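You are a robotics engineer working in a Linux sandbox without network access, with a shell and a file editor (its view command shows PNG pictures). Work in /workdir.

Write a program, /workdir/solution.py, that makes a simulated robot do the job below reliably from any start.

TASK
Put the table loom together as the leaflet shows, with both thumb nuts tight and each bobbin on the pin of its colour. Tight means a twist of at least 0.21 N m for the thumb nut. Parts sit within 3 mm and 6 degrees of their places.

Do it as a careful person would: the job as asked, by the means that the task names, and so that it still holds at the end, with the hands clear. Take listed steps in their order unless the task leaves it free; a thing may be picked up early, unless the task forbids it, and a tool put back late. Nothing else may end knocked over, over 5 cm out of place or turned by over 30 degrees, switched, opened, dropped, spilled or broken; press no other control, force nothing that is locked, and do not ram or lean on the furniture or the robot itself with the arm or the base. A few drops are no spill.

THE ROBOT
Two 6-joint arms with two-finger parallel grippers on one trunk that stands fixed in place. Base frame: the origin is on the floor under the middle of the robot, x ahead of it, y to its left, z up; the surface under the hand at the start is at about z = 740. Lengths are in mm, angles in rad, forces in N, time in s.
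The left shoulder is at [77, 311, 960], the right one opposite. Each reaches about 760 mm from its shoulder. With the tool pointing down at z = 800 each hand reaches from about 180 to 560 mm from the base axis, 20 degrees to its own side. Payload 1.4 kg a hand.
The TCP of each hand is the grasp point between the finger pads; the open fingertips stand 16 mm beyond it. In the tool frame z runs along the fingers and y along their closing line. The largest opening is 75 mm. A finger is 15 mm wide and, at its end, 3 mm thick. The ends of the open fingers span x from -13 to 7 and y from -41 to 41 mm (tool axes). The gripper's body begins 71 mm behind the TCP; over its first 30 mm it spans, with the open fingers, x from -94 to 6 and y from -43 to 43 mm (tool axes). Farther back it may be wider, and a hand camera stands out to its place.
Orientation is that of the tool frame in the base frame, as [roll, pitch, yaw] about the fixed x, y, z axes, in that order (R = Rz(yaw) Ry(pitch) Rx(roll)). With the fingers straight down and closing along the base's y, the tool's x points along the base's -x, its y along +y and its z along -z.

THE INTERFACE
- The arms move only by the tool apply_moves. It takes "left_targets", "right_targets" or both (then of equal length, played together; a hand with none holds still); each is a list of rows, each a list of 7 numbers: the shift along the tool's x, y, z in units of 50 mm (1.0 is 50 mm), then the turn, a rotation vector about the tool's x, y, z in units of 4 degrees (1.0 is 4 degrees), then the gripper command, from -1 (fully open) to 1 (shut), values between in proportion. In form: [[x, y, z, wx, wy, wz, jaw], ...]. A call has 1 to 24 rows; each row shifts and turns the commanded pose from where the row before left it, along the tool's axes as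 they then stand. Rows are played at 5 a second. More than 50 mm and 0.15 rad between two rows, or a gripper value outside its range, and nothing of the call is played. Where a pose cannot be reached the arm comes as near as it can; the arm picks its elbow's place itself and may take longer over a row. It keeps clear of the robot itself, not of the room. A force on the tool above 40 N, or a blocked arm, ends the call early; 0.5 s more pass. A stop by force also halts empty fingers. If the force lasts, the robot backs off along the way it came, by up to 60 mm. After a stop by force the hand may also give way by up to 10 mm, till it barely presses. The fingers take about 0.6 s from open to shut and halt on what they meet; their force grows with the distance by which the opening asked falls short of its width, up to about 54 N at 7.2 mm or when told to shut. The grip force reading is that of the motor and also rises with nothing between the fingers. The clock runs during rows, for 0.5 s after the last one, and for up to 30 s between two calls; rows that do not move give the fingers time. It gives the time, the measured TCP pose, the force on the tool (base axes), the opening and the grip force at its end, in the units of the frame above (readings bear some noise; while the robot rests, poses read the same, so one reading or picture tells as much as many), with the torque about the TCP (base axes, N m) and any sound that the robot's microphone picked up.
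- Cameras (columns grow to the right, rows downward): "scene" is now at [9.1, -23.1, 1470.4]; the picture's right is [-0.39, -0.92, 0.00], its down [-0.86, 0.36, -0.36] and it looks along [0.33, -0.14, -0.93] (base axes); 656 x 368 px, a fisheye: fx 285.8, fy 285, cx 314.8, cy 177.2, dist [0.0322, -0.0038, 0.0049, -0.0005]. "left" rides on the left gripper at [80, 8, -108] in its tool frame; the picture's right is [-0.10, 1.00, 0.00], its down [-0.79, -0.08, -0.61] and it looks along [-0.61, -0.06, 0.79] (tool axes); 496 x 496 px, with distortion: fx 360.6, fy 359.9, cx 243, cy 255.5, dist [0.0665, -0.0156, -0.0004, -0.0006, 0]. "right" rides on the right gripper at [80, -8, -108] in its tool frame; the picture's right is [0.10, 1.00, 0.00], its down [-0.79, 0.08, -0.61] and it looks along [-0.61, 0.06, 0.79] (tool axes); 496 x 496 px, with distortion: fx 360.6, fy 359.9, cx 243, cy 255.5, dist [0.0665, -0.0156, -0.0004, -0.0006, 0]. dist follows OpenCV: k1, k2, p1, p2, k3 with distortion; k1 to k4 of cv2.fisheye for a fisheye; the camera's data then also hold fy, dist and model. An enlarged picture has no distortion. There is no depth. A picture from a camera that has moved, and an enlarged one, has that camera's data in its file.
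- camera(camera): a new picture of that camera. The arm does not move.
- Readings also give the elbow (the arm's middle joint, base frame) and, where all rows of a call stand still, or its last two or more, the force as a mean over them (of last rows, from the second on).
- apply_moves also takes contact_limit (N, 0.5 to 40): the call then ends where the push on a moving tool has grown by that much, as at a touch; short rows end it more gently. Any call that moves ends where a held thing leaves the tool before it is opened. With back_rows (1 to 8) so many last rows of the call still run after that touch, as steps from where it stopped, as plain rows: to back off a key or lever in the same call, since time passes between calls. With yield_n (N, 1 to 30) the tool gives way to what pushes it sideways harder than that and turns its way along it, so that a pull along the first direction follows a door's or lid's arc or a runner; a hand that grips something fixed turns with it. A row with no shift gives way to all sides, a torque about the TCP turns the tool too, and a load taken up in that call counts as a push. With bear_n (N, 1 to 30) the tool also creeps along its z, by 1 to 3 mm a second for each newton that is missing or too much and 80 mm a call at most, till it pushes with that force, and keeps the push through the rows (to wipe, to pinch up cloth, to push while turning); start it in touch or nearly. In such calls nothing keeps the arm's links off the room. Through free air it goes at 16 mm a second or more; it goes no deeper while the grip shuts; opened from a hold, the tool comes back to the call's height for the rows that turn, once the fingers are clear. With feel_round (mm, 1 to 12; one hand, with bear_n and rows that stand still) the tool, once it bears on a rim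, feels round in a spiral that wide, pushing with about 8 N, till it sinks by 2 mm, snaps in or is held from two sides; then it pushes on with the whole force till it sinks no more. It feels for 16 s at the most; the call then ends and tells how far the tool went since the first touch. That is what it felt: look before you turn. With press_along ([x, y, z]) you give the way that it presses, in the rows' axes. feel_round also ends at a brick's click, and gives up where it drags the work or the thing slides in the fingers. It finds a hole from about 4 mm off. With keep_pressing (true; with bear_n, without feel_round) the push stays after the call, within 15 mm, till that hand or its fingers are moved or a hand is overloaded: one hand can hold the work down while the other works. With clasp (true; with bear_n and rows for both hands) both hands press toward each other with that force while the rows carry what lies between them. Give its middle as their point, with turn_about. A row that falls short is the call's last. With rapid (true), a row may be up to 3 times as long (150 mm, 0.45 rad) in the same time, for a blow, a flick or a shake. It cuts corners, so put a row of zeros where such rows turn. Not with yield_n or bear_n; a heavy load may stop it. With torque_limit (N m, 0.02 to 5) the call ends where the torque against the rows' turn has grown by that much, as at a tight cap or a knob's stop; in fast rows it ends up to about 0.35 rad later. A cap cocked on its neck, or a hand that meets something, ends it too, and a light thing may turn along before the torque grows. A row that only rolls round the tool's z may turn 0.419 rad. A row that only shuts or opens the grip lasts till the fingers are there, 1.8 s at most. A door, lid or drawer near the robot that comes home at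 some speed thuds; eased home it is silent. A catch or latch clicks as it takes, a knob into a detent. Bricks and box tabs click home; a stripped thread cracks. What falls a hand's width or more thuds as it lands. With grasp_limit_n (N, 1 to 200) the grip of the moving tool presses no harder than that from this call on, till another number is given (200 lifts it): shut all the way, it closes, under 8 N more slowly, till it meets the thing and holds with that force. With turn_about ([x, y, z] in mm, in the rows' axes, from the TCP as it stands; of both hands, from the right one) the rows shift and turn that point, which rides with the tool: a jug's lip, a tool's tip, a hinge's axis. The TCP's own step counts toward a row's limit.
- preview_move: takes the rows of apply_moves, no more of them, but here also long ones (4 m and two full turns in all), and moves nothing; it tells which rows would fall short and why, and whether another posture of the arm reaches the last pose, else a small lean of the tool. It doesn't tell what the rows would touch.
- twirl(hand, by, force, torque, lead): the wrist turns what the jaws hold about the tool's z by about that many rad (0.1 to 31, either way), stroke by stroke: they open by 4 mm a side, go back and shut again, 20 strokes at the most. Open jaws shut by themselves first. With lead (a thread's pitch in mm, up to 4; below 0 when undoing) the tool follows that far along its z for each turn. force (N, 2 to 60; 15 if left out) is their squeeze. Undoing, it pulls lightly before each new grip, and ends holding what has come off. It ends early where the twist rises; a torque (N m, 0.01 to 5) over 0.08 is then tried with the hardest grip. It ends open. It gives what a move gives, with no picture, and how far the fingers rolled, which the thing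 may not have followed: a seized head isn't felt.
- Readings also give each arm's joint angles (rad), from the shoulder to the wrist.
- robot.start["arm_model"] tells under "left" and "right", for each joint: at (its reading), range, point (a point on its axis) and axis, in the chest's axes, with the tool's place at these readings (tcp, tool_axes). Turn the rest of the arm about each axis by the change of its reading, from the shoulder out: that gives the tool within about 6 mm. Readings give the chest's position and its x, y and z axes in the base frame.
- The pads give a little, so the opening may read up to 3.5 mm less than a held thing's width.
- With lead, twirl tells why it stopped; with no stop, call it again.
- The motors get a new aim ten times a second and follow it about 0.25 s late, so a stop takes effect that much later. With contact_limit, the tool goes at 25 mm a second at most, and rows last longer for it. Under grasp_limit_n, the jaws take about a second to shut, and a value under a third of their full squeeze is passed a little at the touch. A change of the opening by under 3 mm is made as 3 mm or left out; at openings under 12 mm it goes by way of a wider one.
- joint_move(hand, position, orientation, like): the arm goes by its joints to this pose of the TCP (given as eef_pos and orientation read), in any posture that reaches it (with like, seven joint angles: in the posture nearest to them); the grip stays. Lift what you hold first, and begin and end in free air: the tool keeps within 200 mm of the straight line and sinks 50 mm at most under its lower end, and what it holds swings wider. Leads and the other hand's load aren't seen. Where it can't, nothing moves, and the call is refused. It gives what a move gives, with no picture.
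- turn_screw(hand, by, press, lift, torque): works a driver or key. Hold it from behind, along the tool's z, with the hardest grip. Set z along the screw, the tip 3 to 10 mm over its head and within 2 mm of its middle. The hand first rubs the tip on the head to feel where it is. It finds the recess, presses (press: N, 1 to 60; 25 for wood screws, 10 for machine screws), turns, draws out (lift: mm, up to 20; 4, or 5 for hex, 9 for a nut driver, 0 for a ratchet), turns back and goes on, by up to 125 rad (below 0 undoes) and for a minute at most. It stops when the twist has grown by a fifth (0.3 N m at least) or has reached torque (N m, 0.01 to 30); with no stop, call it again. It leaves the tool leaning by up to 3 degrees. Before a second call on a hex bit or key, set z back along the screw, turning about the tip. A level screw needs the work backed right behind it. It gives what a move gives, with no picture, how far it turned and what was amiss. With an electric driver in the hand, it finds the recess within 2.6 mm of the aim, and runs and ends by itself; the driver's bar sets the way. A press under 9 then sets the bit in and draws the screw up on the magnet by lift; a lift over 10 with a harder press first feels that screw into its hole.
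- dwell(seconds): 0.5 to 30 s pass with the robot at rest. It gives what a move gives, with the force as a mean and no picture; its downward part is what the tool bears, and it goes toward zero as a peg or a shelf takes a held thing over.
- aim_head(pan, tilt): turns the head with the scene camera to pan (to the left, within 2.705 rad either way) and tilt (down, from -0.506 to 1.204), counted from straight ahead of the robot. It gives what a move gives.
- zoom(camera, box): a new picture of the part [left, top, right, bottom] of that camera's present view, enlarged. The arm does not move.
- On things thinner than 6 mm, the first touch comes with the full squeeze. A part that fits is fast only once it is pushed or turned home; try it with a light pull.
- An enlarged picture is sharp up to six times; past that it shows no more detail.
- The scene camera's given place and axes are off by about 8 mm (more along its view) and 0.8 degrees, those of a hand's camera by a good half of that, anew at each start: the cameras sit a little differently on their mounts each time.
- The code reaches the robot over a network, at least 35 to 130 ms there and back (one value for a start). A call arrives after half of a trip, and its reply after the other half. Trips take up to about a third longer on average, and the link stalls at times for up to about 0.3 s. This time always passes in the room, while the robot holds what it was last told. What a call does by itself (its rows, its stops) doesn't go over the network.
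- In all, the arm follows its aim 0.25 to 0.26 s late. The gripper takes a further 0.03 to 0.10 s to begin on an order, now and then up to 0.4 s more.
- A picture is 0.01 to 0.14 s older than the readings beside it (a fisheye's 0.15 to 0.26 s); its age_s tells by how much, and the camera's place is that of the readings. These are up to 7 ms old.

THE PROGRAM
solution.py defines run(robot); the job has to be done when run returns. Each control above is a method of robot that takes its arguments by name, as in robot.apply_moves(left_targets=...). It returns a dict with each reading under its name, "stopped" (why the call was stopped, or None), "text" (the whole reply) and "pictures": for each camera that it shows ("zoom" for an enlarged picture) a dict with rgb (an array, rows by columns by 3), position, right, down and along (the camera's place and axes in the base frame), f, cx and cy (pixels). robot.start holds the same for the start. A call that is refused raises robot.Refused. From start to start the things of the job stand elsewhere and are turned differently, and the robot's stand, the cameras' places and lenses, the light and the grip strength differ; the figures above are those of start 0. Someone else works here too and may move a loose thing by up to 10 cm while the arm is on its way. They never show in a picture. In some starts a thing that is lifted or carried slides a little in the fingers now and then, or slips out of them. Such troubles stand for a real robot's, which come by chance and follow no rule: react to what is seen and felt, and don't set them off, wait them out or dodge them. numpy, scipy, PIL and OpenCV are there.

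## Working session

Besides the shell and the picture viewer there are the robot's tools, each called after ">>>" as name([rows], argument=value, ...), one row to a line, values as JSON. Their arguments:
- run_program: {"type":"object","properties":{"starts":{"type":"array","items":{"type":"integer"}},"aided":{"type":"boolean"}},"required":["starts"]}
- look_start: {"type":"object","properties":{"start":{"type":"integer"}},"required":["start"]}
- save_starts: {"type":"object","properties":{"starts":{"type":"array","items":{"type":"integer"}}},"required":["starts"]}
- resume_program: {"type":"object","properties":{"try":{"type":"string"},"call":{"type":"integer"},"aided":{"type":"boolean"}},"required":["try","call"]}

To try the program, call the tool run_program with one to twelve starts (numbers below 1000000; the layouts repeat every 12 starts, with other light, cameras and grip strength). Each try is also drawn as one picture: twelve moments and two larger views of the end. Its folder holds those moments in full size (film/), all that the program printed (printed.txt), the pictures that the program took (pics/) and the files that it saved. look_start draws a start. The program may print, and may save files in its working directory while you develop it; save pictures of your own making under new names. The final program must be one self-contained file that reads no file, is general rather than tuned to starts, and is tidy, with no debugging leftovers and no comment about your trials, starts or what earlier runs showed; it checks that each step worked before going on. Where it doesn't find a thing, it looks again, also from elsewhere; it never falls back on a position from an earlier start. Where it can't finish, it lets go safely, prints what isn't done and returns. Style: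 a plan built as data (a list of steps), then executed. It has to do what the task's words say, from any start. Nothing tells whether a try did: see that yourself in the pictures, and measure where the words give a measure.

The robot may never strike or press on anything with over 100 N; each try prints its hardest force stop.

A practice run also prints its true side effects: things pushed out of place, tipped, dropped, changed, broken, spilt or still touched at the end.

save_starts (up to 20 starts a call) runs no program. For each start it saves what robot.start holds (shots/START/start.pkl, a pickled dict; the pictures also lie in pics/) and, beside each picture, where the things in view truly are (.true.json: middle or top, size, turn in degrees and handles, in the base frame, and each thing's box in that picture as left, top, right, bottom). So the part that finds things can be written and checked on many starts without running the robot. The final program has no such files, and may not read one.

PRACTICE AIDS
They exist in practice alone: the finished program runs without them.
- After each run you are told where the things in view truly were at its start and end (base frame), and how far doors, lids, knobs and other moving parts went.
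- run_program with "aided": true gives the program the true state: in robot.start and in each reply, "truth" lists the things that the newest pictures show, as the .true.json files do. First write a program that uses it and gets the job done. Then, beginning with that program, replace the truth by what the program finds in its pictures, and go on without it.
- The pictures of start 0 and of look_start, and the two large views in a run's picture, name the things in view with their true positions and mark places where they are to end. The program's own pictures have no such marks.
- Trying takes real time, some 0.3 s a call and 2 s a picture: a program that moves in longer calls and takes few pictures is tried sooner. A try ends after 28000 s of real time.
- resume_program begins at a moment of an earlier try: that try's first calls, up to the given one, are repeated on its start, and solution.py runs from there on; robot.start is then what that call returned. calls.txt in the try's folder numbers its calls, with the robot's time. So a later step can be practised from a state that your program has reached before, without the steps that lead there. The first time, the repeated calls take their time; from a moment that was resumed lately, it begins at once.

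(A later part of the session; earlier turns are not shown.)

```bash
cd /workdir && cat src/50_arm.py src/60_bench.py
```

```text
# ---------------------------------------------------------------------------
# One arm: moving its true pose, by rows of apply_moves
# ---------------------------------------------------------------------------

OPEN, FULL_GRIP = 75.0, 200


def camera_pose(picture):
    axes = np.array([picture['right'], picture['down'], picture['along']]).T
    return pose(picture['position'], Rotation.from_matrix(axes).as_matrix())


def between(a, b, step, turn):
    """Poses on the straight way from a to b, without a."""
    way = gap(a, b)
    count = max(1, int(np.ceil(max(np.linalg.norm(way[:3]) / step, np.linalg.norm(way[3:]) / turn))))
    return [nudge(a, way * i / count) for i in range(1, count + 1)]


class Arm:
    STIFFNESS = np.array([80, 80, 80, 10, 10, 10]) * 1000.0             # N mm for each rad that a joint gives
    FRICTION = np.array([0.002, 0.007, 0.005, 0.005, 0.003, 0.003])     # how far each joint trails its command
    RUN_IN = np.array([0.009, 0.012, 0.012, 0.015, 0.012, 0.012])       # the way that it needs to trail steadily

    def __init__(self, robot, name):
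        self.robot, self.name = robot, name
        self.side = 1 if name == 'left' else -1
        start = robot.start
        self.link = Linkage(start['arm_model'][name], pose(start['chest position'], np.array(start['chest axes']).T))
        self.calibration = Calibration(self.link)
        self.hand = Node(name, np.eye(4), palm_shape(), margin=2)
        self.fingers = [Node('finger', np.eye(4), finger_shape(side), self.hand, margin=1.3) for side in (-1, 1)]
        self.limbs = [Node('limb', np.eye(4), limb_shape(length), margin=5) for length in self.link.lengths]
        self.q = self.held = self.stopped = None
        self.parked, self.squeeze = False, FULL_GRIP
        self.read(start)
        self.command, self.aim, self.opening = self.reading, self.q, self.width
        self.bias, self.trail = np.zeros(6), np.zeros(6)
        self.lens = start['pictures'][name]
        self.camera = Node('camera', inv(self.reading) @ camera_pose(self.lens), parent=self.hand)

    @property
    def body(self):
        return [self.hand, *self.fingers, *self.limbs]

    def read(self, reply):
        self.reading = pose(reply[self.name + '_eef_pos'],
                            Rotation.from_euler('xyz', reply[self.name + '_orientation']).as_matrix())
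        q = np.array(reply[self.name + '_joint angles'])[JOINTS]
        if self.q is not None:
            self.calibration.moved(q - self.q)
        self.q, self.width, self.stopped = q, reply[self.name + '_width'], reply.get('stopped')
        self.force, self.torque = np.array(reply[self.name + '_force']), np.array(reply[self.name + '_torque'])
        self.hand.local = self.calibration.predict(q)[0]
        for finger, side in zip(self.fingers, (-1, 1)):
            finger.local = pose((0, side * self.width / 2, 0))
        joints = self.link.forward(q)[1]
        for limb, a, b in zip(self.limbs, joints[1:], joints[2:]):
            along, across = unit(b - a), unit(np.cross(b - a, b - joints[0] + EZ))
            limb.local = pose(a, np.array([along, across, np.cross(along, across)]).T)

    @property
    def aimed(self):
        """The true pose that the arm was last sent to."""
        return self.calibration.predict(self.aim)[0]

    def sighting(self, eye, sight, roll=0.0):
        """The tool's pose at which its camera looks from a place along a direction."""
        across = unit(np.cross(EZ, sight))
        axes = np.array([np.cross(across, sight), across, sight]).T @ rot(EZ * roll) @ rot(EY * 25 * DEG)
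        return pose(eye - axes @ self.camera.local[:3, 3], axes)

    def give(self, q, push):
        """How far the joints give under the held part's weight and a push (force, and torque about the TCP)."""
        tool, points, axes = self.link.forward(q)
        torques = np.cross(axes, tool[:3, 3] - points) @ push[:3] + axes @ push[3:]
        if self.held:
            centre = apply(tool @ self.held.local, self.held.shape.middle)
            torques += np.cross(axes, centre - points)[:, 2] * self.held.kind.weight
        return torques / self.STIFFNESS

    def play(self, path, opening=None, pushes=0.0, steady=False, squeeze=FULL_GRIP):
        """Go through joint angles, with one opening and push for all or one for each. False if the arm was stopped.

        The commands lead each joint by its friction; with steady, that lead stays as it is.
        """
        openings = np.broadcast_to(self.opening if opening is None else opening, len(path))
        targets, last = [], self.command
        for q, width, push in zip(path, openings, np.broadcast_to(pushes, (len(path), 6))):
            for sense in () if steady else (self.trail, self.calibration.sense):
                sense[:] = np.clip(sense + (q - self.aim) / 0.002, -1, 1)
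            target = nudge(self.link.forward(q + self.trail * self.FRICTION + self.give(q, push))[0], self.bias)
            target = target if distance(last, target) > 0.2 else last
            targets += [(m, width) for m in between(last, target, 49, 0.148)]
            last, self.aim = target, q
        self.opening, self.parked = openings[-1], False
        options = {} if squeeze == self.squeeze == FULL_GRIP else {'grasp_limit_n': squeeze}
        self.squeeze = squeeze
        for first in range(0, len(targets), 24):
            rows, passed = [], []
            for target, width in targets[first:first + 24]:
                step = inv(self.command) @ target
                rows.append([*(step[:3, 3] / 50), *(rotvec(step[:3, :3]) / (4 * DEG)), 1 - 2 * width / OPEN])
                passed += between(self.command, target, 1, 0.004)
                self.command = target
            self.read(self.robot.apply_moves(**{self.name + '_targets': np.round(rows, 7).tolist()}, **options))
            if self.stopped:
                nearest = min(passed, key=lambda m: distance(m, self.reading))
                self.command, self.aim = self.reading if 'measured' in self.stopped else nearest, self.q
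                log(f'  STOPPED {self.name}: {self.stopped} F {self.force}')  #DEV
                return False
        return True

    def take_up_lag(self):
        """From here on, lead the commands by what the tool now falls short. False if that is too much for free air."""
        lag = gap(self.link.forward(self.q)[0], self.link.forward(self.aim)[0])
        log('    lag', dg(lag), 'bias', dg(self.bias), 'trail', self.trail)  #DEV
        free = np.linalg.norm(self.bias[:3] + lag[:3]) < 14
        self.bias, self.aim = self.bias + free * lag, self.q
        return free

    def relax(self, openings):
        """Stay where the arm is without pushing, while the fingers go through some openings."""
        self.trail[:] = 0
        return self.play([self.q] * len(openings), openings, steady=True)

    def line(self, *goals, step=25.0, turn=0.1):
        """Joint angles along straight ways through true poses."""
        ends = (self.aimed, *goals)
        return [self.calibration.aim(m) for a, b in zip(ends, ends[1:]) for m in between(a, b, step, turn)]

    def descent(self, goal, up, top, bottom=0.0):
        """Joint angles straight down to a pose, each joint coming from one side so that it trails steadily."""
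        aim = self.calibration.aim
        side = np.sign(aim(shifted(goal, 10 * up)) - aim(goal) - 0.002 * self.trail + 1e-9)
        shares = np.linspace(1, 0, 4 + int((top - bottom) // 14)) ** 1.4
        path = np.array([aim(shifted(goal, up * (bottom + (top - bottom) * share))) for share in shares])
        extra = side * np.maximum(self.RUN_IN - side * (path[0] - path[2]), 0)
        path[:2] += np.outer((1, 0.4), extra)
        return [path[0], *path, path[-1]]

    def balls(self, tools, widths, slack=0.0):
        """For many tool poses: reach to spare, room to the joints' ends, and balls that cover hand and arm."""
        _, spare, room, arm = self.calibration.inverse(tools)
        reach = np.broadcast_to(widths, len(tools))[:, None] / 2 + slack * (FINGER_POINTS[:, 1] > 0)
        fingers = [tools_apply(tools, (FINGER_POINTS + reach[..., None] * EY) * (1, side, 1)) for side in (-1, 1)]
        palm = palm_balls(self.side)
        centres = np.concatenate([*fingers, tools_apply(tools, palm[:, :3]), arm[..., :3]], 1)
        radii = np.r_[np.zeros(len(FINGER_POINTS) * 2), palm[:, 3] + 3, arm[0, :, 3] + 3]
        return spare, room, np.concatenate([centres, np.broadcast_to(radii[:, None], (*centres.shape[:2], 1))], 2)

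    def clearances(self, tools, width, things):
        """For many tool poses: how far the hand, the arm and what they hold are from things."""
        balls = self.balls(tools, width)[2]
        if self.held:
            carried = tools_apply(tools @ self.held.local, self.held.kind.points)
            balls = np.concatenate([balls, np.pad(carried, ((0, 0), (0, 0), (0, 1)))], 1)
        return clearance(balls, things)

    def free_height(self, goal, up, width, things, least):
        """How far over a pose the hand and what it holds are well clear of everything."""
        heights = np.arange(least, 160.0, 4)
        free = self.clearances(np.array([shifted(goal, h * up) for h in heights]), width, things) > 11
        return heights[free.argmax()]

    def prices(self, tools, widths, slack, things, rise):
        """How awkward each tool pose is to work at and to rise from; infinite where it cannot be done."""
        higher, leaving = tools.copy(), tools.copy()
        higher[:, 2, 3] += rise
        leaving[:, :3, 3] += 16 * way_out(tools)
        spare, room = np.min([self.calibration.inverse(t)[1:3] for t in (tools, higher)], 0)
        clear = np.where((spare > 7) & (room > 0.07) & (np.abs(tools[:, 2, 1]) < 0.8) & (tools[:, 2, 2] < 0.2), 8.0, 0)
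        for poses in (tools, leaving):
            able = np.flatnonzero(clear > 0.4)
            for some in np.array_split(able, 1 + len(able) // 300) if len(able) else ():
                balls = self.balls(poses[some], widths[some], slack)[2]
                clear[some] = np.minimum(clear[some], clearance(balls, things, 8.0))
        price = sum(most * np.exp(-np.maximum(margin, 0) / scale)
                    for most, margin, scale in ((4, spare, 14), (3, room, 0.12), (3, clear, 1.5)))
        return np.where(clear > 0.4, price + 0.6 * (1 + tools[:, 2, 2]), np.inf)

    def lifted(self, tool, level):
        """A pose raised to a level, and drawn toward the shoulder where that is out of reach."""
        tool = raised(tool, max(0, level - tool[2, 3]))
        back = unit((self.link.points[0] - tool[:3, 3]) * (1, 1, 0))
        for _ in range(40):
            if self.calibration.inverse(tool[None])[1][0] > 9:
                break
            tool = shifted(tool, 4 * back)
        return tool

    def route(self, goal, things, width):
        """Joint angles that go up, over and down to a true pose, as low as is safe; None if there is no way."""
        start, best = self.aimed, (8.0, None)
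        room = min(0.03, self.calibration.inverse(start[None])[2][0] - 0.03)
        for level in np.arange(min(start[2, 3], goal[2, 3]), 1100, 12):
            ups = [self.lifted(m, level) for m in (start, goal)]
            a, b = self.calibration.inverse(np.array(ups))[0]
            count = 1 + int(max(np.linalg.norm(gap(*ups)[:3]) / 15, np.abs(a - b).max() / 0.05))
            tools = np.array([self.link.forward(q)[0] for q in np.linspace(a, b, count + 1)])
            down = np.array(between(ups[1], goal, 12, 0.1))
            clear = min(self.clearances(tools, width, things).min(), self.clearances(down, width, things).min() + 8)
            if self.calibration.inverse(tools)[2].min() > room and clear > best[0] + 1:
                best = (clear, ups)
                if clear > 24:
                    break
        if best[1] is None:
            return None
        up, over = best[1]
        a, b = self.calibration.aim(up), self.calibration.aim(over)
        count = 1 + int(max(np.linalg.norm(gap(up, over)[:3]) / 38, np.abs(a - b).max() / 0.11,
                            np.linalg.norm(gap(up, over)[3:]) / 0.13))
        down = [self.calibration.aim(m) for m in between(over, goal, 22, 0.1)]
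        return self.line(up, step=35) + [a] + list(np.linspace(a, b, count + 1)[1:]) + [b] + down


# ---------------------------------------------------------------------------
# The bench: where everything is, kept up by pictures
# ---------------------------------------------------------------------------

RESTING = spread((0.6, 0.6, 0.2), (0.15, 0.15, 0.5))
HELD = spread((1.0, 0.3, 1.0), (0.7, 1.5, 0.7))
SLID = spread((7.0, 0.5, 7.0), (1.0, 7.0, 1.0))
FIRM, SHAKEN = spread(0, 0), spread(3.5, 0.7)


class Setback(Exception):
    """Something did not go as meant; the step is begun again from what is then seen."""


def fisheye_pixel(picture, point):
    c = apply(inv(camera_pose(picture)), point)
    angle = np.arctan2(np.hypot(*c[:2]), c[2])
    bent = angle * (1 + np.dot(picture['dist'][:4], angle ** np.array([2, 4, 6, 8])))
    return (picture['cx'], picture['cy']) + bent * unit(c[:2]) * (picture['f'], picture['fy'])


class Bench:
    def __init__(self, robot):
        self.robot = robot
        self.arms = [Arm(robot, name) for name in ('left', 'right')]
        self.things, self.fences, self.lost, self.missed = [], [], [], set()
        self.board = self.fisheye = None
        self.neck = Node('neck', np.eye(4))
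        self.head = Node('head', np.eye(4), parent=self.neck, cov=spread(8, 0.8))
        self.pins = {}

    def other(self, arm):
        return self.arms[arm is self.arms[0]]

    def blockers(self):
        return self.things + [node for arm in self.arms for node in arm.body]

    def obstacles(self, *but):
        return [thing for thing in self.things if thing not in but] + self.fences

    def lose(self, thing):
        """A thing is no longer where it was thought to be."""
        self.things.remove(thing)
        self.lost.append(thing)

    def turn_head(self, pan=0.0, tilt=0.95):
        self.robot.aim_head(pan=pan, tilt=tilt)
        self.fisheye = self.robot.camera(camera='scene')['pictures']['scene']
        self.neck.local = camera_pose(self.fisheye)

    def zoom(self, camera, lens, middle, half):
        size = np.array(lens['rgb'].shape[1::-1])
        u, v = np.clip(middle, half, size - half).round().astype(int).tolist()
        return self.robot.zoom(camera=camera, box=[u - half, v - half, u + half, v + half])['pictures']['zoom']

    def glance(self, point):
        """The data of an enlarged picture by the head's camera, round a point."""
        return self.zoom('scene', self.fisheye, fisheye_pixel(self.fisheye, point), 58)

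    def panorama(self):
        """One sharp picture of the table before the robot, put together from enlarged ones of the head's camera."""
        f = 5.2 * self.fisheye['f']
        corners = apply(inv(self.neck.local), list(itertools.product(*WORKPLACE, (TABLE_Z, TABLE_Z + 60))))
        corners = f * corners[:, :2] / corners[:, 2:]
        centre, size = -corners.min(0), np.ptp(corners, axis=0).astype(int)
        total, weights = np.zeros((size[1], size[0], 3), np.float32), np.zeros((size[1], size[0], 1), np.float32)
        for x, y in itertools.product((625, 345), (-480, -165, 165, 480)):
            data = self.glance((x, y * (x + 900) / 1525, TABLE_Z))
            scale, rgb = f / data['f'], np.float32(data['rgb'])
            warp = np.c_[scale * np.eye(2), centre - scale * np.array([data['cx'], data['cy']])]
            ramps = [np.minimum(np.arange(n), np.arange(n)[::-1]) ** 4.0 for n in rgb.shape[:2]]
            weight = cv2.warpAffine(np.float32(np.outer(*ramps)), warp, tuple(size))[..., None]
            total += weight * cv2.warpAffine(rgb, warp, tuple(size), flags=cv2.INTER_CUBIC)
            weights += weight
        rgb = np.uint8((total / np.maximum(weights, 1e-6)).clip(0, 255))
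        cv2.imwrite(f"pano_{_T['calls']}.jpg", rgb[..., ::-1], [1, 96]); pickle.dump(dict(f=f, cx=centre[0], cy=centre[1], cam=self.head.world, truth=self.robot.last.get('truth')), open(f"pano_{_T['calls']}.pkl", 'wb'))  #DEV
        return Picture(dict(rgb=rgb, f=f, cx=centre[0], cy=centre[1]), self.head)

    def shoot(self, arm, point=None, span=150.0):
        """A picture by a hand's camera: all that it sees, or enlarged round a point."""
        size = np.array(arm.lens['rgb'].shape[1::-1])
        middle, half = size / 2, int(size.min()) // 2
        if point is not None:
            c = apply(inv(arm.camera.world), point)
            middle = (arm.lens['cx'], arm.lens['cy']) + arm.lens['f'] * c[:2] / max(c[2], 1)
            half = min(half, int(arm.lens['f'] * span / np.linalg.norm(c)))
        return Picture(self.zoom(arm.name, arm.lens, middle, half), arm.camera)

    def find_mount(self, arm):
        """Measure where a hand's camera sits, from its own fingers."""
        arm.camera.cov = spread(3.5, 0.5)
        fit = Fit([self.shoot(arm)], arm.fingers, [arm.camera], arm.fingers).run()
        show(fit, f'mount {arm.name} {fit.support(*arm.fingers)[0]:.2f}')  #DEV
        return fit.support(*arm.fingers)[0] > 0.6

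    def look(self, arm, focus=None, doubts=(), watched=False):
        """Fit the hand, and a part that it holds or is near, to new pictures. False if they do not fit.

        Where they do not fit well, the part is sought within each further doubt, and the hand more widely.
        """
        arms, pictures = [arm], [self.shoot(arm)]
        if watched:
            pictures.append(Picture(self.glance(focus.middle), self.head))
        if watched and self.other(arm).parked:
            arms.append(self.other(arm))
            pictures.append(self.shoot(arms[1], focus.middle - 25 * EZ))
        dump_look(self, arm, focus, doubts, watched, arms)  #DEV
        rest = [thing for thing in self.things if thing is not focus and any(p.shows(thing) for p in pictures)]
        for thing in rest:
            thing.local = thing.anchor
        for each in arms:
            each.hand.cov = each.calibration.doubt(each.q)
        lead = [arm.hand, focus] if focus else [arm.hand]
        free = lead + [each.hand for each in arms[1:]] + [self.head] + rest
        doubts, tried = doubts or [focus and focus.cov], []
        for shake, doubt in [(FIRM, doubt) for doubt in doubts] + [(SHAKEN, doubts[0])]:
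            covs = [arm.hand.cov + shake, doubt][:len(lead)] + [node.cov for node in free[len(lead):]]
            fit = Fit(pictures, lead[1:] + rest, free, self.blockers(), block_diag(*covs)).run(lead=len(lead))
            grades = [fit.grade(arm.hand, [p for p in fit.probes if p.picture is pictures[0] and p.node is not focus])]
            grades += [fit.grade(focus, [p for p in fit.probes if p.node is focus])] if focus else []
            show(fit, f'look {arm.name} hand {dg(fit.strain()[:6])} rest {np.round(fit.support(*rest), 2)}' + (f' {focus.name} {dg(fit.strain()[6:12])} {np.round(fit.support(focus), 2)}' if focus else '') + ' grades ' + ' '.join(f'{g:.2f}' for g in grades) + ''.join(f' !{t.name} {fit.support(t)[0]:.2f}/{fit.support(t)[1]:.0f}' for t in rest if fit.support(t)[0] < 0.4 and fit.support(t)[1] > 10))  #DEV
            good = fit.support(focus)[0] > 0.55 if focus else fit.support(*rest)[0] > 0.45
            tried.append((good, sum(grades) - 0.05 * len(tried), shake, fit, [node.local for node in free]))
            fit.place(fit.prior)
            if good and min(grades) > 0.5:
                break
        good, _, shake, fit, locals_ = max(tried, key=lambda each: each[:2])
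        if good:
            head = self.head.local
            fit.place(locals_)
            self.head.local = head
            arm.calibration.unsettle(shake)
            for each in arms:
                each.calibration.learn(each.q, each.hand.local, fit.cov_of(each.hand))
            self.missed = {thing for thing in rest if fit.support(thing)[0] < 0.25 and fit.support(thing)[1] > 20}
        if focus:
            focus.anchor = focus.local
        return good
```

```bash
cd /workdir && cat src/65_survey.py src/75_nuts.py src/90_plan.py
```

```text
# ---------------------------------------------------------------------------
# Surveying the table, with both hands standing aside
# ---------------------------------------------------------------------------

class Surveyor:
    FOUND, ASTRAY, STEADY = spread((4, 4, 1), (0.3, 0.3, 3)), spread(7, 9), spread(1, 0.1)
    BOARD = spread((0.3, 0.3, 0.01), (0.01, 0.01, 0.1))

    def __init__(self, bench):
        self.bench = bench

    def count(self, name):
        return sum(thing.name == name for thing in self.bench.things)

    def missing(self):
        return [name for name, count in STOCK.items() if self.count(name) < count]

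    def overlaps(self, part):
        points = apply(part.world, part.shape.corners * 0.6 + part.shape.middle * 0.4)
        points = np.linspace(points, part.middle, 4).reshape(-1, 3)
        return clearance(np.pad(points, ((0, 0), (0, 1))), self.bench.obstacles(part)) < -1.5

    def guesses(self, view, name, rolls):
        """Things of a name that a picture seems to show, with their support, the best first."""
        found = []
        for roll in rolls:
            for place in scan(view, name, roll, self.bench.things, 8):
                thing = Thing(name, place, self.FOUND)
                fit = Fit([view.cut(thing, 40)], [thing], [thing], self.bench.blockers()).run(count=2)
                share, count = fit.support(thing)
                found.append((share * count / (count + 3), thing))
        return sorted(found, key=lambda pair: -pair[0])

    def find_board(self, view):
        """Find the board anywhere; returns the covariance of its pose and the head's."""
        bench = self.bench
        tried, head = [], bench.head.local
        for place in scan(view, 'board', 0, [], 3):
            board = Thing('board', place, spread((30, 30, 0.1), (0.02, 0.02, 3)))
            fit = Fit([view.cut(board, 40)], [board], [board, bench.head], bench.blockers()).run(lead=2)
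            tried.append((fit.support(board)[0], board.local, bench.head.local, fit.posterior))
            bench.head.local = head
        support, place, head, cov = max(tried, key=lambda each: each[0])
        log(f'  board {support:.2f} at', place[:3, 3])  #DEV
        if support < (0.4 if bench.board else 0.7):
            raise Setback('the board is not seen')
        bench.head.local = head
        bench.board = bench.board or Thing('board', place, self.BOARD)
        bench.board.put(place, None)
        bench.things.append(bench.board)
        return cov

    def find_head_mount(self, cov):
        """Measure where the head's camera sits, and with it the board's place, by turning the head both ways."""
        bench, board = self.bench, self.bench.board
        for pan in (0.4, -0.4):
            bench.turn_head(pan, 0.55)
            picture = Picture(bench.glance(board.middle), bench.head)
            fit = Fit([picture], [board], [board, bench.head], bench.blockers(), cov).run(lead=2)
            show(fit, f'head mount {fit.support(board)[0]:.2f} {dg(gap(np.eye(4), bench.head.local))} board {board.at} {heading(board.world) / DEG:.2f}')  #DEV
            if fit.support(board)[0] > 0.6:
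                cov = fit.posterior
            else:
                fit.place(fit.prior)
        bench.turn_head()
        bench.head.cov, board.anchor = self.STEADY, board.local

    def find_trays(self, view):
        trays = [Thing('tray', place, RESTING) for place in find_trays(view)]
        self.bench.things = [thing for thing in self.bench.things if thing.name != 'tray'] + trays

    def settle(self, view):
        """Fit the head's camera and all things to a picture; returns those that it does not show at their places."""
        bench = self.bench
        fit = Fit([view], bench.things, [bench.head] + bench.things, bench.blockers())
        fit.refine()
        show(fit, 'survey ' + ' '.join(f'{t.name[:3]} {fit.support(t)[0]:.2f}' for t in bench.things if t.name != 'tray') + f' head {dg(fit.strain()[:6])}')  #DEV
        return [thing for thing in bench.things
                if fit.support(thing)[1] > 8 and fit.support(thing)[0] < (0.45 if thing.step else 0.58)]

    def take_stock(self, view):
        """Find everything for the first time, standing as it was laid out."""
        bench = self.bench
        self.find_head_mount(self.find_board(view))
        self.find_trays(view)
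        bench.fences = [Thing('leaflet', bench.board.local)]
        for y in PIN_YS:
            disc = Thing('disc', flat(PIN_X, y, BOARD_TOP), parent=bench.board)
            bench.pins[f'{colour_of(view, disc, bench.blockers())} pin'] = disc
        for name, count in STOCK.items():
            for support, part in self.guesses(view, name, [0]):
                if support > 0.66 and self.count(name) < count and not self.overlaps(part):
                    bench.things.append(part)
                    part.colour = colour_of(view, part, bench.blockers())
        self.settle(view)
        for thing in bench.things:
            thing.anchor, thing.cov = thing.local, self.BOARD if thing is bench.board else RESTING

    def check_stock(self, view):
        """Give up the things that are no longer where they were."""
        bench = self.bench
        for thing in bench.things:
            thing.local = thing.anchor
        gone = self.settle(view)
        if bench.board in gone:
            bench.things.remove(bench.board)
            try:
                self.find_board(view)
            except Setback:
                bench.things.append(bench.board)
                raise
            gone = self.settle(view)
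        self.find_trays(view)
        for part in gone:
            if part.name in STOCK:
                log('  gone:', part.name, part.colour, part.at)  #DEV
                bench.lose(part)

    def examine(self, view, part):
        """Measure a part's whole pose with all three cameras; returns its support."""
        bench = self.bench
        pictures = [view.cut(part, 50)] + [bench.shoot(arm, part.middle, part.shape.radius + 45) for arm in bench.arms]
        part.cov = self.ASTRAY
        fit = Fit(pictures, [part], [part], bench.blockers()).run(count=5)
        share, count = fit.support(part)
        show(fit, f'examine {part.name} {share:.2f}/{count:.0f} at {part.middle} lean {lean_of(part.world) / DEG:.0f} moved {dg(fit.strain())} overlap {self.overlaps(part)} {truth_of(bench, part)}')  #DEV
        colours = (colour_of(picture, part, bench.blockers() + [part]) for picture in pictures)
        part.colour = next(filter(None, colours), part.colour)
        return 0.0 if self.overlaps(part) else share * count / (count + 6)

    def admit(self, part):
        """Take a part that is found again into the stock. If it has not moved, it keeps its role."""
        bench = self.bench
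        part.cov = spread(1, 1)
        lost = [old for old in bench.lost if old.name == part.name]
        old = min(lost, key=lambda each: np.linalg.norm(each.middle - part.middle), default=None)
        if old:
            bench.lost.remove(old)
        if old and old.step and np.linalg.norm(old.middle - part.middle) < 5:
            part = old
        part.attach(part.parent)
        bench.things.append(part)

    def seek(self, views, name):
        """Find one more part of a name: near where one was, or else lying anywhere. False if there is none."""
        for old in self.bench.lost:
            part = Thing(name, old.world)
            if old.name == name and self.examine(views[0], part) > 0.55:
                self.admit(part)
                return True
        for view in views:
            guesses = [pair for pair in self.guesses(view, name, LIES[name]) if not self.overlaps(pair[1])]
            log('  guesses', [(round(s, 2), p.middle.round().tolist(), round(lean_of(p.world) / DEG)) for s, p in guesses[:4]])  #DEV
            tried = [(self.examine(views[0], part), part) for support, part in guesses[:4]
                     if support > max(0.35, guesses[0][0] - 0.2)]
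            support, part = max(tried, key=lambda pair: pair[0], default=(0, None))
            if support > 0.5:
                self.admit(part)
                return True
        return False

    def survey(self):
        """Bring all poses up to date; returns the names of the parts that are not found."""
        bench = self.bench
        views = [bench.panorama()]
        (self.check_stock if bench.board else self.take_stock)(views[0])
        for arm in bench.arms:
            if not bench.look(arm):
                arm.calibration.forget()
                if not bench.look(arm):
                    raise Setback(f"the {arm.name} hand's camera does not find the table")
        if self.missing():
            views += [bench.shoot(arm) for arm in bench.arms]
        for name in self.missing():
            while name in self.missing() and self.seek(views, name):
                pass
        return self.missing()


# ---------------------------------------------------------------------------
# Tightening a thumb nut, stroke by stroke
# ---------------------------------------------------------------------------

class Tightener:
    SEATED = SIDE_TOP + RAIL_HEIGHT
    ON_STUD = spread((0.15, 0.15, 0.5), (0.2, 0.2, 0.01))
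    LIGHT_GRIP = 10                     # it slips before it can do harm
    FREE, TIGHT = 0.14, 0.38            # twists as read, with room for the joints' friction
    BEAR = np.array([0, 0, -2.5, 0, 0, 0])

    def __init__(self, builder, nut):
        self.builder, self.bench, self.nut = builder, builder.bench, nut
        self.arm, self.grip, self.first, self.last = self.widest_stroke()
        self.width = nut.kind.widths[0]

    def at(self, bearing, height=None):
        """The nut's pose on its stud, turned to a bearing."""
        return self.nut.parent.world @ flat(0, 0, self.nut.local[2, 3] if height is None else height, bearing)

    def widest_stroke(self):
        """The arm, its grip and the first and last bearing that get the most out of a stroke."""
        kind, options = self.nut.kind, []
        count = len(kind.alike)
        for arm in self.bench.arms:
            prices = np.max([self.builder.table(arm, self.nut, self.at(0, height), 3.0, 24)
                             for height in (self.SEATED, self.nut.local[2, 3])], 0)
            gains = 1 - (prices + kind.prices) / 12
            for grip in np.flatnonzero(np.isfinite(prices).any(0)):
                for first in np.flatnonzero(np.isfinite(prices[:, grip])):
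                    steps = first - np.arange(count // 4)
                    total = np.cumsum(gains[steps, grip])
                    options.append((total.max(), arm, grip, steps[:total.argmax() + 1] * 2 * np.pi / count))
        best = max(options, key=lambda option: option[0], default=(0,))
        if best[0] < 2:
            raise Setback('no hand can turn the nut')
        log('  stroke', round(best[0], 1), best[1].name, len(best[3]), desc(best[1], self.at(best[3][0]) @ kind.grips[best[2]]), '->', desc(best[1], self.at(best[3][-1]) @ kind.grips[best[2]]), (kind.grips[best[2]] @ np.r_[PAD_MIDDLE, 1])[:3])  #DEV
        return best[1], kind.grips[best[2]], best[3][0], best[3][-1]

    def path(self, first, last, step=0.135):
        bearings = np.linspace(first, last, 1 + int(np.ceil(abs(last - first) / step)))
        return [self.arm.calibration.aim(self.at(bearing) @ self.grip) for bearing in bearings[1:]]

    def twist(self):
        """The torque that the hand bears about the stud, in N m."""
        arm = self.arm
        return arm.torque[2] + np.cross(arm.hand.at - self.nut.at, arm.force)[2] / 1000

    def stroke(self, bearing):
        """Grip lightly, turn from a bearing to the last one, let go and swing back."""
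        arm = self.arm
        turn, back = [arm.aim] + self.path(bearing, self.last), self.path(self.last, self.first)
        openings = [0.0] * len(turn) + [self.width + 2 * self.builder.PICK_SLACK] * (1 + len(back))
        pushes = np.outer([0] + [1] * len(turn) + [0] * len(back), self.BEAR)
        self.builder.go(arm, turn + turn[-1:] + back, openings, pushes=pushes, squeeze=self.LIGHT_GRIP)
        if not arm.take_up_lag():
            raise Setback('something is in the way')

    def firm_up(self):
        """Turn by small steps with the full grip while the twist rises. True once it is high enough."""
        arm, bearing = self.arm, self.first
        self.builder.go(arm, [arm.aim], 0.0)
        if abs(arm.width - self.width + 1) > 3.5:
            raise Setback('the grip missed')
        for count, bearing in enumerate(np.arange(self.first, self.last, -2.5 * DEG)[1:]):
            self.builder.go(arm, [arm.calibration.aim(self.at(bearing) @ self.grip)], pushes=self.BEAR)
            log(f'    twist {self.twist():.2f} w {arm.width}')  #DEV
            if self.twist() > self.TIGHT:
                return True
            if count >= 2 and self.twist() < self.FREE:
                break
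        self.stroke(bearing)
        return False

    def tighten(self):
        arm, nut, builder = self.arm, self.nut, self.builder
        builder.set_watch(arm)
        nut.put(flat(0, 0, nut.local[2, 3], self.first), nut.parent)
        nut.cov = self.ON_STUD
        builder.straddle(arm, nut, self.grip, self.width)
        heights = []
        while len(heights) < 10 or heights[-1] < heights[-10] - 0.5:
            heights.append(nut.local[2, 3])
            log(f'  nut at {heights[-1] - self.SEATED:.2f}', truth_of(self.bench, nut))  #DEV
            stalled = len(heights) > 2 and heights[-3] - 0.3 < heights[-1] < self.SEATED + 1.5
            if (heights[-1] < self.SEATED + 0.5 or stalled) and self.firm_up():
                nut.tight = True
                return builder.withdraw(arm, nut)
            for _ in range(2 if heights[-1] < self.SEATED + 1 else 4):
                self.stroke(self.first)
            builder.sight(arm, nut)
        raise Setback('the nut does not go down')


# ---------------------------------------------------------------------------
# The plan, in the leaflet's order
# ---------------------------------------------------------------------------

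SUNK = BOARD_TOP - TENON
ROLLER_Z = SUNK + SIDE_TOP - NOTCH_DEPTH + AXLE
ACROSS = 90 * DEG
ON_TOP = dict(at=flat(0, 0, SIDE_TOP), depth=STUD_TOP - SIDE_TOP)
ON_STUD = dict(at=flat(0, 0, STUD_TOP - 4), depth=4)
ON_PIN = dict(at=flat(0, 0, 0), depth=PIN_TOP - BOARD_TOP)

PLAN = [
    dict(fit='right side', part='side', on='board', at=flat(FRAME_X, -SIDE_Y, SUNK), depth=TENON, mouth=(65, 8)),
    dict(fit='left side', part='side', on='board', at=flat(FRAME_X, SIDE_Y, SUNK), depth=TENON, mouth=(65, 8)),
    dict(fit='heddle', part='heddle', on='board', at=flat(FRAME_X, 0, SUNK, ACROSS), depth=TENON, mouth=(5, 60)),
    dict(fit='warp roller', part='roller', colour='white', on='board',
         at=flat(FRAME_X + NOTCH_X, 0, ROLLER_Z, ACROSS), depth=NOTCH_DEPTH),
    dict(fit='kilim roller', part='roller', colour='red', on='board',
         at=flat(FRAME_X - NOTCH_X, 0, ROLLER_Z, ACROSS), depth=NOTCH_DEPTH),
    dict(fit='right rail', part='rail', on='right side', **ON_TOP),
    dict(fit='left rail', part='rail', on='left side', **ON_TOP),
    dict(fit='right nut', part='nut', on='right side', **ON_STUD),
    dict(tighten='right nut'),
    dict(fit='left nut', part='nut', on='left side', **ON_STUD),
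    dict(tighten='left nut'),
    dict(fit='yellow bobbin', part='bobbin', colour='yellow', on='yellow pin', **ON_PIN),
    dict(fit='blue bobbin', part='bobbin', colour='blue', on='blue pin', **ON_PIN),
    dict(fit='red bobbin', part='bobbin', colour='red', on='red pin', **ON_PIN),
    dict(fit='comb', part='comb', on='board', at=flat(PIN_X, COMB_Y, SUNK, ACROSS), depth=TENON, mouth=(6, 22)),
]


def title(step):
    return f"fit the {step['fit']}" if 'fit' in step else f"tighten the {step['tighten']}"


class Job:
    TRIES = 9

    def __init__(self, robot):
        self.bench = Bench(robot)
        self.builder, self.surveyor = Builder(self.bench), Surveyor(self.bench)

    def named(self, name):
        """The board, a pin, or the part that a step has fitted; None if there is none."""
        bench = self.bench
        return {'board': bench.board, **bench.pins, **{thing.step: thing for thing in bench.things}}.get(name)

    def seat(self, step):
        if not self.named(step['on']):
            raise Setback(f"the {step['on']} is not seen")
        return Seat(self.named(step['on']), step['at'], step['depth'], step.get('mouth'))

    def parts_for(self, step):
        return [thing for thing in self.bench.things
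                if thing.name == step['part'] and thing.colour == step.get('colour') and not thing.step]

    def is_done(self, step):
        """Whether a step is done; a part that is seen to sit in its seat is taken as fitted from then on."""
        if 'tighten' in step:
            return bool(self.named(step['tighten'])) and self.named(step['tighten']).tight
        if self.named(step['on']) and not self.named(step['fit']):
            seat = self.seat(step)
            for part in filter(seat.holds, self.parts_for(step)):
                part.attach(seat.base)
                part.step = step['fit']
        return bool(self.named(step['fit']))

    def undone(self):
        return [step for step in PLAN if not self.is_done(step)]

    def execute(self, step):
        for arm in self.bench.arms:
            self.builder.calibrate(arm)
        if 'tighten' in step:
            return Tightener(self.builder, self.named(step['tighten'])).tighten()
        seat, parts = self.seat(step), self.parts_for(step)
        if not parts:
            raise Setback(f"the {step['fit']} is not found")
        self.builder.carry(min(parts, key=lambda part: np.linalg.norm(part.at - seat.world[:3, 3])), seat)
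        if not self.is_done(step):
            raise Setback(f"the {step['fit']} does not sit in its place")
        self.builder.excused.clear()

    def look_round(self):
        """Survey the table with the hands out of the way, and again from elsewhere if a part is not found."""
        for _ in Builder.POSTS:
            self.builder.stand_back()
            self.builder.stand += 1
            if not self.surveyor.survey():
                break
        self.builder.stand = 0

    def work(self):
        bench, failures = self.bench, 0
        bench.turn_head()
        for arm in bench.arms:
            bench.find_mount(arm)
        while failures < self.TRIES:
            try:
                self.look_round()
                steps = self.undone()
                save_state(self)  #DEV
                if not steps:
                    return
                log('STEP', title(steps[0]))  #DEV
                self.execute(steps[0])
                failures = 0
            except (Setback, bench.robot.Refused) as setback:
                print(f'Setback: {setback}')
                log('SETBACK', setback)  #DEV
                failures += 1

    def finish(self):
        for _ in range(3):
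            try:
                self.builder.stand_back()
                break
            except (Setback, self.bench.robot.Refused) as setback:
                print(f'Setback while letting go: {setback}')
        steps = self.undone()
        print('Not done: ' + ', '.join(map(title, steps)) if steps else 'The loom is put together.')


def run(robot):
    job = Job(robot)
    job.work()
    job.finish()
```

```bash
cd /workdir && cat src/70_builder.py
```

```text
# ---------------------------------------------------------------------------
# Picking and placing
# ---------------------------------------------------------------------------

class Seat:
    """Where a part is to sit: on what (None: the table), how deep it goes in, and the half sizes of a tight mouth."""

    def __init__(self, base, local, depth=0.0, mouth=None):
        self.base, self.local, self.depth, self.mouth = base, local, depth, mouth

    @property
    def world(self):
        return self.local if self.base is None else self.base.world @ self.local

    def alike(self, turn):
        return Seat(self.base, self.local @ turn, self.depth, self.mouth)

    def holds(self, part):
        offs = (gap(self.world @ turn, part.world) for turn in part.kind.alike)
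        return any(np.linalg.norm(off[:3]) < 2.8 and np.linalg.norm(off[3:]) < 7 * DEG for off in offs)


class Leg:
    """One carrying of a part: the arm, the grip's number, the part's alike turn for it, and the seat."""

    def __init__(self, price, arm, grip, turn, seat):
        self.price, self.arm, self.grip, self.turn, self.seat = price, arm, grip, turn, seat


class Builder:
    PICK_SLACK, PLACE_SLACK = 6.0, 2.5
    REGRIP_PRICE = 1.5
    TRUSTED = 2.7       # the doubt about a hand's place that is left to the looks on the way
    SPOTS = ((380, 0), (330, 100), (330, -100), (290, 0), (300, 200), (300, -200))    # free table, to put things down
    POSTS = ((335, 455, 1060), (235, 480, 1090))                                      # where the cameras stand aside
    # Into a tight mouth: shift along, across and up; share of the tilt along and across; yaw; force along, across, down.
    DIP = [(-2, -2, 5, 1, 1, 0, 0, 0, 0), (-2, -2, 1.5, 1, 1, 0, 0, 0, 0), (-2, -2, -1.5, 1, 1, 0, 0, 0, 0.3),
           (-2, -2, -2, 1, 1, 0, 0, 0, 1.2), (0.5, -2, -2, 1, 1, 0, 1.2, 0, 1.2), (2.5, -2, -2, 1, 1, 0, 2.5, 0, 1.2),
           (2.5, -2, -2, 0.6, 1, 0, 2.5, 0, 1.2), (2, -2, -2, 0, 1, 0, 2.5, 0, 1.2), (2, 0.5, -2, 0, 1, 0, 2, 1.2, 1.2),
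           (2, 2.5, -2, 0, 1, 0.7, 2, 2.5, 1.2), (2, 2.5, -3, 0, 0.8, -0.7, 2, 2.5, 1.5),
           (1.5, 2, -4, 0, 0.45, 0.5, 1.5, 2, 2), (1, 1, -6, 0, 0.1, -0.5, 1, 1.2, 2), (0, 0, -10, 0, 0, 0, 0, 0, 2.5),
           (0, 0, -14, 0, 0, 0, 0, 0, 3), (0, 0, -14, 0, 0, 0, 0, 0, 3)]

    def __init__(self, bench):
        self.bench = bench
        self.excused, self.stand = set(), 0

    # -- choosing --

    def table(self, arm, part, where, slack, rise):
        """The prices of an arm's grips on a part at a pose, by alike turn and grip."""
        kind = part.kind
        aside = Node('hand', self.post(self.bench.other(arm)), arm.hand.shape)
        tools = where @ kind.alike[:, None] @ kind.grips[None]
        return arm.prices(tools.reshape(-1, 4, 4), np.tile(kind.widths, len(kind.alike)), slack,
                          self.bench.obstacles(part) + [aside], rise).reshape(len(kind.alike), -1)

    def rate(self, arm, part, where, slack, rise):
        """For each grip of a part at a pose: the price of its easiest alike turn, and that turn."""
        prices = self.table(arm, part, where, slack, rise)
        return prices.min(0), part.kind.alike[prices.argmin(0)]

    def rates(self, part, where, slack, rise):
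        return [self.rate(arm, part, where, slack, rise) for arm in self.bench.arms]

    def best_leg(self, part, picks, puts, seat):
        legs = []
        for arm, (pick, turns), (put, ends) in zip(self.bench.arms, picks, puts):
            prices = pick + put + part.kind.prices
            i = prices.argmin()
            legs.append(Leg(prices[i], arm, i, turns[i], seat.alike(ends[i])))
        return min(legs, key=lambda leg: leg.price)

    def free_spot(self, part):
        """A place on the table with room for a part."""
        corners = [apply(thing.world, np.linspace(thing.shape.corners, thing.shape.middle, 5).reshape(-1, 3))
                   for thing in self.bench.things if thing is not part and thing.name in STOCK]
        room = [min((np.linalg.norm(each[:, :2] - spot, axis=1).min() for each in corners), default=np.inf)
                for spot in self.SPOTS]
        return np.r_[self.SPOTS[np.minimum(room, part.shape.radius + 25).argmax()], TABLE_Z]

    def stages(self, part, rolls):
        """Seats on the table at which a part can be gripped anew."""
        spot = self.free_spot(part)
        return [Seat(None, flat(*spot, yaw * DEG) @ resting(part.shape, roll))
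                for roll in rolls for yaw in range(0, max(1, LIES[part.name][roll]), 30)]

    def next_leg(self, part, seat):
        """The first leg of the easiest way to a seat: straight there, or by places to grip anew."""
        picks = self.rates(part, part.world, self.PICK_SLACK, 35)
        puts = self.rates(part, seat.world, self.PLACE_SLACK, seat.depth + 22)
        best = self.best_leg(part, picks, puts, seat)
        log(f'  direct {best.price:.1f}')  #DEV
        regrip = self.REGRIP_PRICE * (4 if part.name == 'roller' else 1)
        for rolls, enough in (([0], 2 * regrip + 2), (LIES[part.name], 30)):
            stages = self.stages(part, rolls) if best.price > enough else []
            rates = [self.rates(part, stage.world, self.PICK_SLACK, 35) for stage in stages]
            onward = [self.best_leg(part, rate, puts, seat).price for rate in rates]
            for stage, rate, price in zip(stages, rates, onward):
                further = min(self.best_leg(part, rate, to, seat).price + regrip + then for to, then in zip(rates, onward))
                leg = self.best_leg(part, picks, rate, stage)
                leg.price += regrip + min(price, further)
                best = min(best, leg, key=lambda each: each.price)
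        if not np.isfinite(best.price):
            raise Setback(f'no grip brings the {part.name} to its place')
        log(f'  leg {best.price:.1f} {best.arm.name} pick', desc(best.arm, part.world @ best.turn @ part.kind.grips[best.grip]), 'put', desc(best.arm, best.seat.world @ part.kind.grips[best.grip]), 'grip', part.kind.grips[best.grip][:3, 3])  #DEV
        return best

    # -- moving --

    def go(self, arm, path, opening=None, **options):
        if not arm.play(path, opening, **options):
            raise Setback(arm.stopped)

    def around(self, arm):
        return self.bench.obstacles(arm.held) + self.bench.other(arm).body

    def way(self, arm, goal, width):
        path = arm.route(goal, self.around(arm), max(arm.width, width))
        if path is None:
            raise Setback('there is no free way')
        return path

    def descend(self, arm, goal, up, top, bottom=0.0):
        self.go(arm, arm.descent(goal, up, top, bottom))
        if not arm.take_up_lag():
            raise Setback('something is in the way')

    def arrive(self, arm, goal, up, least, opening=None):
        """Go over a pose, as low as is well clear of everything; returns that height."""
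        width = opening or arm.width
        height = arm.free_height(goal, up, width, self.around(arm), least)
        self.go(arm, self.way(arm, shifted(goal, up * (height + 18)), width), opening)
        self.descend(arm, goal, up, height + 18, height)
        return height

    def post(self, arm):
        """Where a hand stands aside, with its camera on the loom."""
        target = (self.bench.board.at if self.bench.board else np.array([560, 0, TABLE_Z])) + (15, 0, 60)
        x, y, z = self.POSTS[self.stand % len(self.POSTS)]
        eye = np.array([x, 0.3 * target[1] + arm.side * y, z])
        return arm.sighting(eye, rot(EZ * arm.side * 14 * DEG) @ unit(target - eye))

    def park(self, arm):
        """Send a hand to its post; False if it stands there already."""
        if arm.parked and distance(arm.hand.local, self.post(arm)) < 60:
            return False
        self.go(arm, self.way(arm, self.post(arm), OPEN), OPEN)
        arm.parked = True
        return True

    def calibrate(self, arm):
        """Look at the board from the postures in which the hand's true pose is in doubt."""
        bench, calibration = self.bench, arm.calibration
        eyes = np.array(list(itertools.product((340, 450, 560), (-40, 90, 220), (980, 1060)))) * (1, arm.side, 1)
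        eyes = eyes + EY * bench.board.at[1]
        tools = np.array([arm.sighting(eye, unit(bench.board.at - eye), roll * DEG)
                          for eye in eyes for roll in range(0, 360, 45)])
        postures, spare, room, _ = calibration.inverse(tools)
        able = (spare > 15) & (room > 0.15) & (arm.clearances(tools, OPEN, self.around(arm)) > 39)
        for _ in range(4):
            doubts = [np.trace(calibration.doubt(q)[:3, :3]) if each else 0 for q, each in zip(postures, able)]
            log(f'  calibrate {arm.name}: {able.sum()} postures, doubt {np.sqrt(max(doubts)):.1f}')  #DEV
            if max(doubts) < self.TRUSTED ** 2:
                break
            able[np.argmax(doubts)] = False
            self.go(arm, self.way(arm, tools[np.argmax(doubts)], OPEN), OPEN)
            bench.look(arm)
        if self.park(arm):
            bench.look(arm)

    def set_watch(self, arm):
        """Have the other hand watch an arm's work."""
        if self.park(self.bench.other(arm)):
            self.bench.look(self.bench.other(arm))

    def withdraw(self, arm, part=None):
        """Open the fingers a little, if they are shut, and rise from what is between them."""
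        here, opening = arm.hand.local, arm.opening
        if opening == 0 or arm.stopped:
            opening = min(OPEN, arm.width + 2 * self.slack(arm, here, arm.width, part, 8))
        arm.relax([opening if arm.stopped else arm.opening] * 2 + [opening] * 3)
        height = arm.free_height(here, way_out(here), opening, self.around(arm), 24)
        self.go(arm, arm.line(shifted(here, way_out(here) * (height + 6)), step=10))

    def set_down(self, arm):
        """Put the held part on free table, in the way of lying that is nearest to how it is held."""
        part = arm.held
        seats = [stage.alike(turn) for stage in self.stages(part, LIES[part.name]) for turn in part.kind.alike]
        as_held = shifted(arm.hand.local, self.free_spot(part) - part.middle)
        tools = np.array([seat.world @ inv(part.local) for seat in seats] + [as_held])
        turning = np.arccos(np.clip(tools[:, 2, :3] @ as_held[2, :3], -1, 1))
        prices = arm.prices(tools, np.full(len(tools), arm.width), 3.0, self.around(arm), 30) + 12 * turning
        tool = tools[prices.argmin()] if np.isfinite(prices.min()) else as_held

        def touching():
            balls = arm.balls(tool[None], arm.width)[2][0]
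            lowest = min(apply(tool @ part.local, part.shape.corners)[:, 2].min(), (balls[:, 2] - balls[:, 3]).min())
            return raised(tool, TABLE_Z - lowest)

        height = self.arrive(arm, touching(), EZ, 14)
        self.bench.look(arm, part, [SLID], watched=True)
        arm.play(arm.descent(touching(), EZ, height))
        arm.held = None
        part.attach(None)

    def stand_back(self):
        """Empty both hands safely and send them to their posts."""
        for arm in self.bench.arms:
            part = arm.held
            if part and arm.width < 6:
                arm.held = None
                part.attach(None)
                self.bench.lose(part)
            elif part:
                self.set_down(arm)
            near = arm.clearances(arm.hand.local[None], arm.width, self.bench.obstacles())[0] < 11
            if near or arm.opening == 0 or arm.stopped:
                self.withdraw(arm, part)
        for arm in self.bench.arms:
            self.park(arm)

    def slack(self, arm, tool, width, part, most):
        """How far the fingers can open on each side of a part."""
        things = self.bench.obstacles(part)
        for slack in np.arange(most, 2.9, -1.0):
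            if clearance(arm.balls(tool[None], width, slack)[2][:, :2 * len(FINGER_POINTS)], things).min() > 1.2:
                return slack
        return self.PLACE_SLACK

    def sight(self, arm, part, doubt=None, watched=False):
        """Measure a part's pose, allowing for more if it is not as thought."""
        wider = [SLID, spread(6, 6)] if part is arm.held else [] if part.step else [spread((6, 6, 2), (2, 2, 5))]
        if not self.bench.look(arm, part, [part.cov if doubt is None else doubt, *wider], watched):
            raise Setback(f'the {part.name} is not seen')

    def check_neighbours(self):
        """Stop for a new survey if the last look missed a loose part."""
        missed = {thing for thing in self.bench.missed - self.excused if thing.name in STOCK and not thing.step}
        self.excused |= missed
        if missed:
            raise Setback(f'the {missed.pop().name} nearby is not seen')

    # -- picking --

    def straddle(self, arm, part, held, width):
        """Bring the open fingers round a part; returns how far they are then off the grip."""
        opening = width + 2 * max(self.PICK_SLACK, self.slack(arm, part.world @ held, width, part, 9))
        up = way_out(part.world @ held)
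        height = self.arrive(arm, part.world @ held, up, 20, opening)
        self.sight(arm, part, part.cov if part.step else part.cov + spread((2, 2, 0.2), (0.1, 0.1, 2)))
        self.check_neighbours()
        for _ in range(3):
            self.descend(arm, part.world @ held, up, height)
            self.sight(arm, part)
            off = inv(held) @ inv(part.world) @ arm.hand.local
            log('  at grip, off', dg(gap(part.world @ held, arm.hand.local)))  #DEV
            if np.abs(off[:3, 3]).max() < 2.2:
                break
            height = 16
        return off

    def pick(self, arm, part, grip):
        held, width = part.kind.grips[grip], part.kind.widths[grip]
        off = self.straddle(arm, part, held, width)
        self.go(arm, [arm.aim] * 3, 0.0)
        log('  width', arm.width, 'of', width)  #DEV
        if abs(arm.width - width + 1) > 3.5:
            raise Setback('the grip missed')
        part.put(inv(held @ pose(off[:3, 3] * (1, 0, 1), rot(rotvec(off[:3, :3]) * EY))), arm.hand)
        arm.held, part.cov = part, HELD
        self.go(arm, arm.line(raised(arm.aimed, 24), step=8))
        self.sight(arm, part)

    # -- placing --

    def dipping(self, arm, seat):
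        """Poses, forces and their points by which a part enters a tight mouth.

        It comes down tilted, so that one corner dips in, and is drawn against the mouth's end and then its side.
        """
        half, axes = np.array(seat.mouth, float), self.bench.board.world[:3, :3]
        way = np.sign((arm.link.points[0] - seat.world[:3, 3]) @ axes)[:2]
        order, steps = np.argsort(-half), []
        for row in self.DIP:
            shift, share, drag = (np.array(pair)[order] * way for pair in (row[0:2], row[3:5], row[6:8]))
            tilt, low = share * np.clip(0.9 / half, 3 * DEG, 9 * DEG), axes @ np.r_[share * half, 0]
            leaning = turned(seat.world, seat.world[:3, 3] + low, axes @ (-tilt[1], tilt[0], row[5] * DEG))
            part = shifted(leaning, axes @ np.r_[shift, seat.depth + row[2]])
            steps.append((part, axes @ np.r_[drag, -row[8]], part[:3, 3] + low))
        return steps

    def lowering(self, seat):
        """Poses, forces and their points by which a part goes into a seat that leads it."""
        heights = np.r_[np.linspace(seat.depth + 5, 0, 2 + int(seat.depth // 4)), 0, 0]
        return [(raised(seat.world, h), -EZ * (h == 0), seat.world[:3, 3]) for h in heights]

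    def rocking(self, seat, height):
        """Poses, forces and their points by which a part that is partly in is worked home."""
        steps = []
        for i, a in enumerate(np.arange(12) * np.pi / 3):
            out = np.array([np.cos(a), np.sin(a), 0]) * (i < 10)
            part = raised(nudge(seat.world, np.r_[out, np.cross(out, EZ) * DEG]), height * max(0, 1 - i / 8))
            steps.append((part, 1.2 * out - 3 * EZ, part[:3, 3]))
        return steps

    def press(self, arm, seat, steps):
        """Lead the held part through some steps in touch; returns how high it then is over its seat."""
        tools = [part @ inv(arm.held.local) for part, _, _ in steps]
        pushes = [np.r_[force, np.cross(point - tool[:3, 3], force)] for tool, (_, force, point) in zip(tools, steps)]
        self.go(arm, [arm.calibration.aim(tool) for tool in tools], pushes=pushes, steady=True)
        log('  pressed, off', dg(gap(seat.world, arm.held.world)), 'F', arm.force)  #DEV
        self.sight(arm, arm.held, HELD + spread(1, 1), watched=True)
        log('  seen, off', dg(gap(seat.world, arm.held.world)), truth_of(self.bench, arm.held))  #DEV
        return gap(seat.world, arm.held.world)[2]

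    def place(self, arm, seat):
        part = arm.held

        def steps():
            return self.dipping(arm, seat) if seat.mouth else self.lowering(seat)

        def hover():
            return steps()[0][0] @ inv(part.local)

        height = self.arrive(arm, hover(), EZ, 14)
        self.sight(arm, part, HELD + SLID / 4, watched=True)
        for attempt in range(8):
            self.descend(arm, hover(), EZ, height)
            self.sight(arm, part, watched=True)
            off = gap(steps()[0][0], part.world)
            log('  over seat, off', dg(off), truth_of(self.bench, part))  #DEV
            height = 18
            if np.abs(off[:2]).max() > 1.2 + 0.2 * attempt or np.abs(off[3:]).max() > DEG:
                continue
            left = self.press(arm, seat, steps()[1:])
            if left > 2 and (left < seat.depth - 3 or not seat.mouth):
                left = self.press(arm, seat, self.rocking(seat, left))
            if left < 2.5:
                return self.release(arm, seat)
            self.go(arm, arm.line(raised(hover(), height), step=8))
        raise Setback(f'the {part.name} does not go in')

    def release(self, arm, seat):
        """Let a part go where it sits, and rise from it."""
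        part = arm.held
        part.put(seat.local, seat.base)
        arm.held, part.cov = None, RESTING
        self.withdraw(arm, part)
        self.sight(arm, part, spread(2, 2), watched=True)
        log('  released, off', dg(gap(seat.world, part.world)), truth_of(self.bench, part))  #DEV

    def carry(self, part, seat):
        """Bring a part to a seat."""
        for _ in range(4):
            leg = self.next_leg(part, seat)
            self.set_watch(leg.arm)
            part.put(part.local @ leg.turn, part.parent)
            self.pick(leg.arm, part, leg.grip)
            self.place(leg.arm, leg.seat)
            if leg.seat.base:
                return
```

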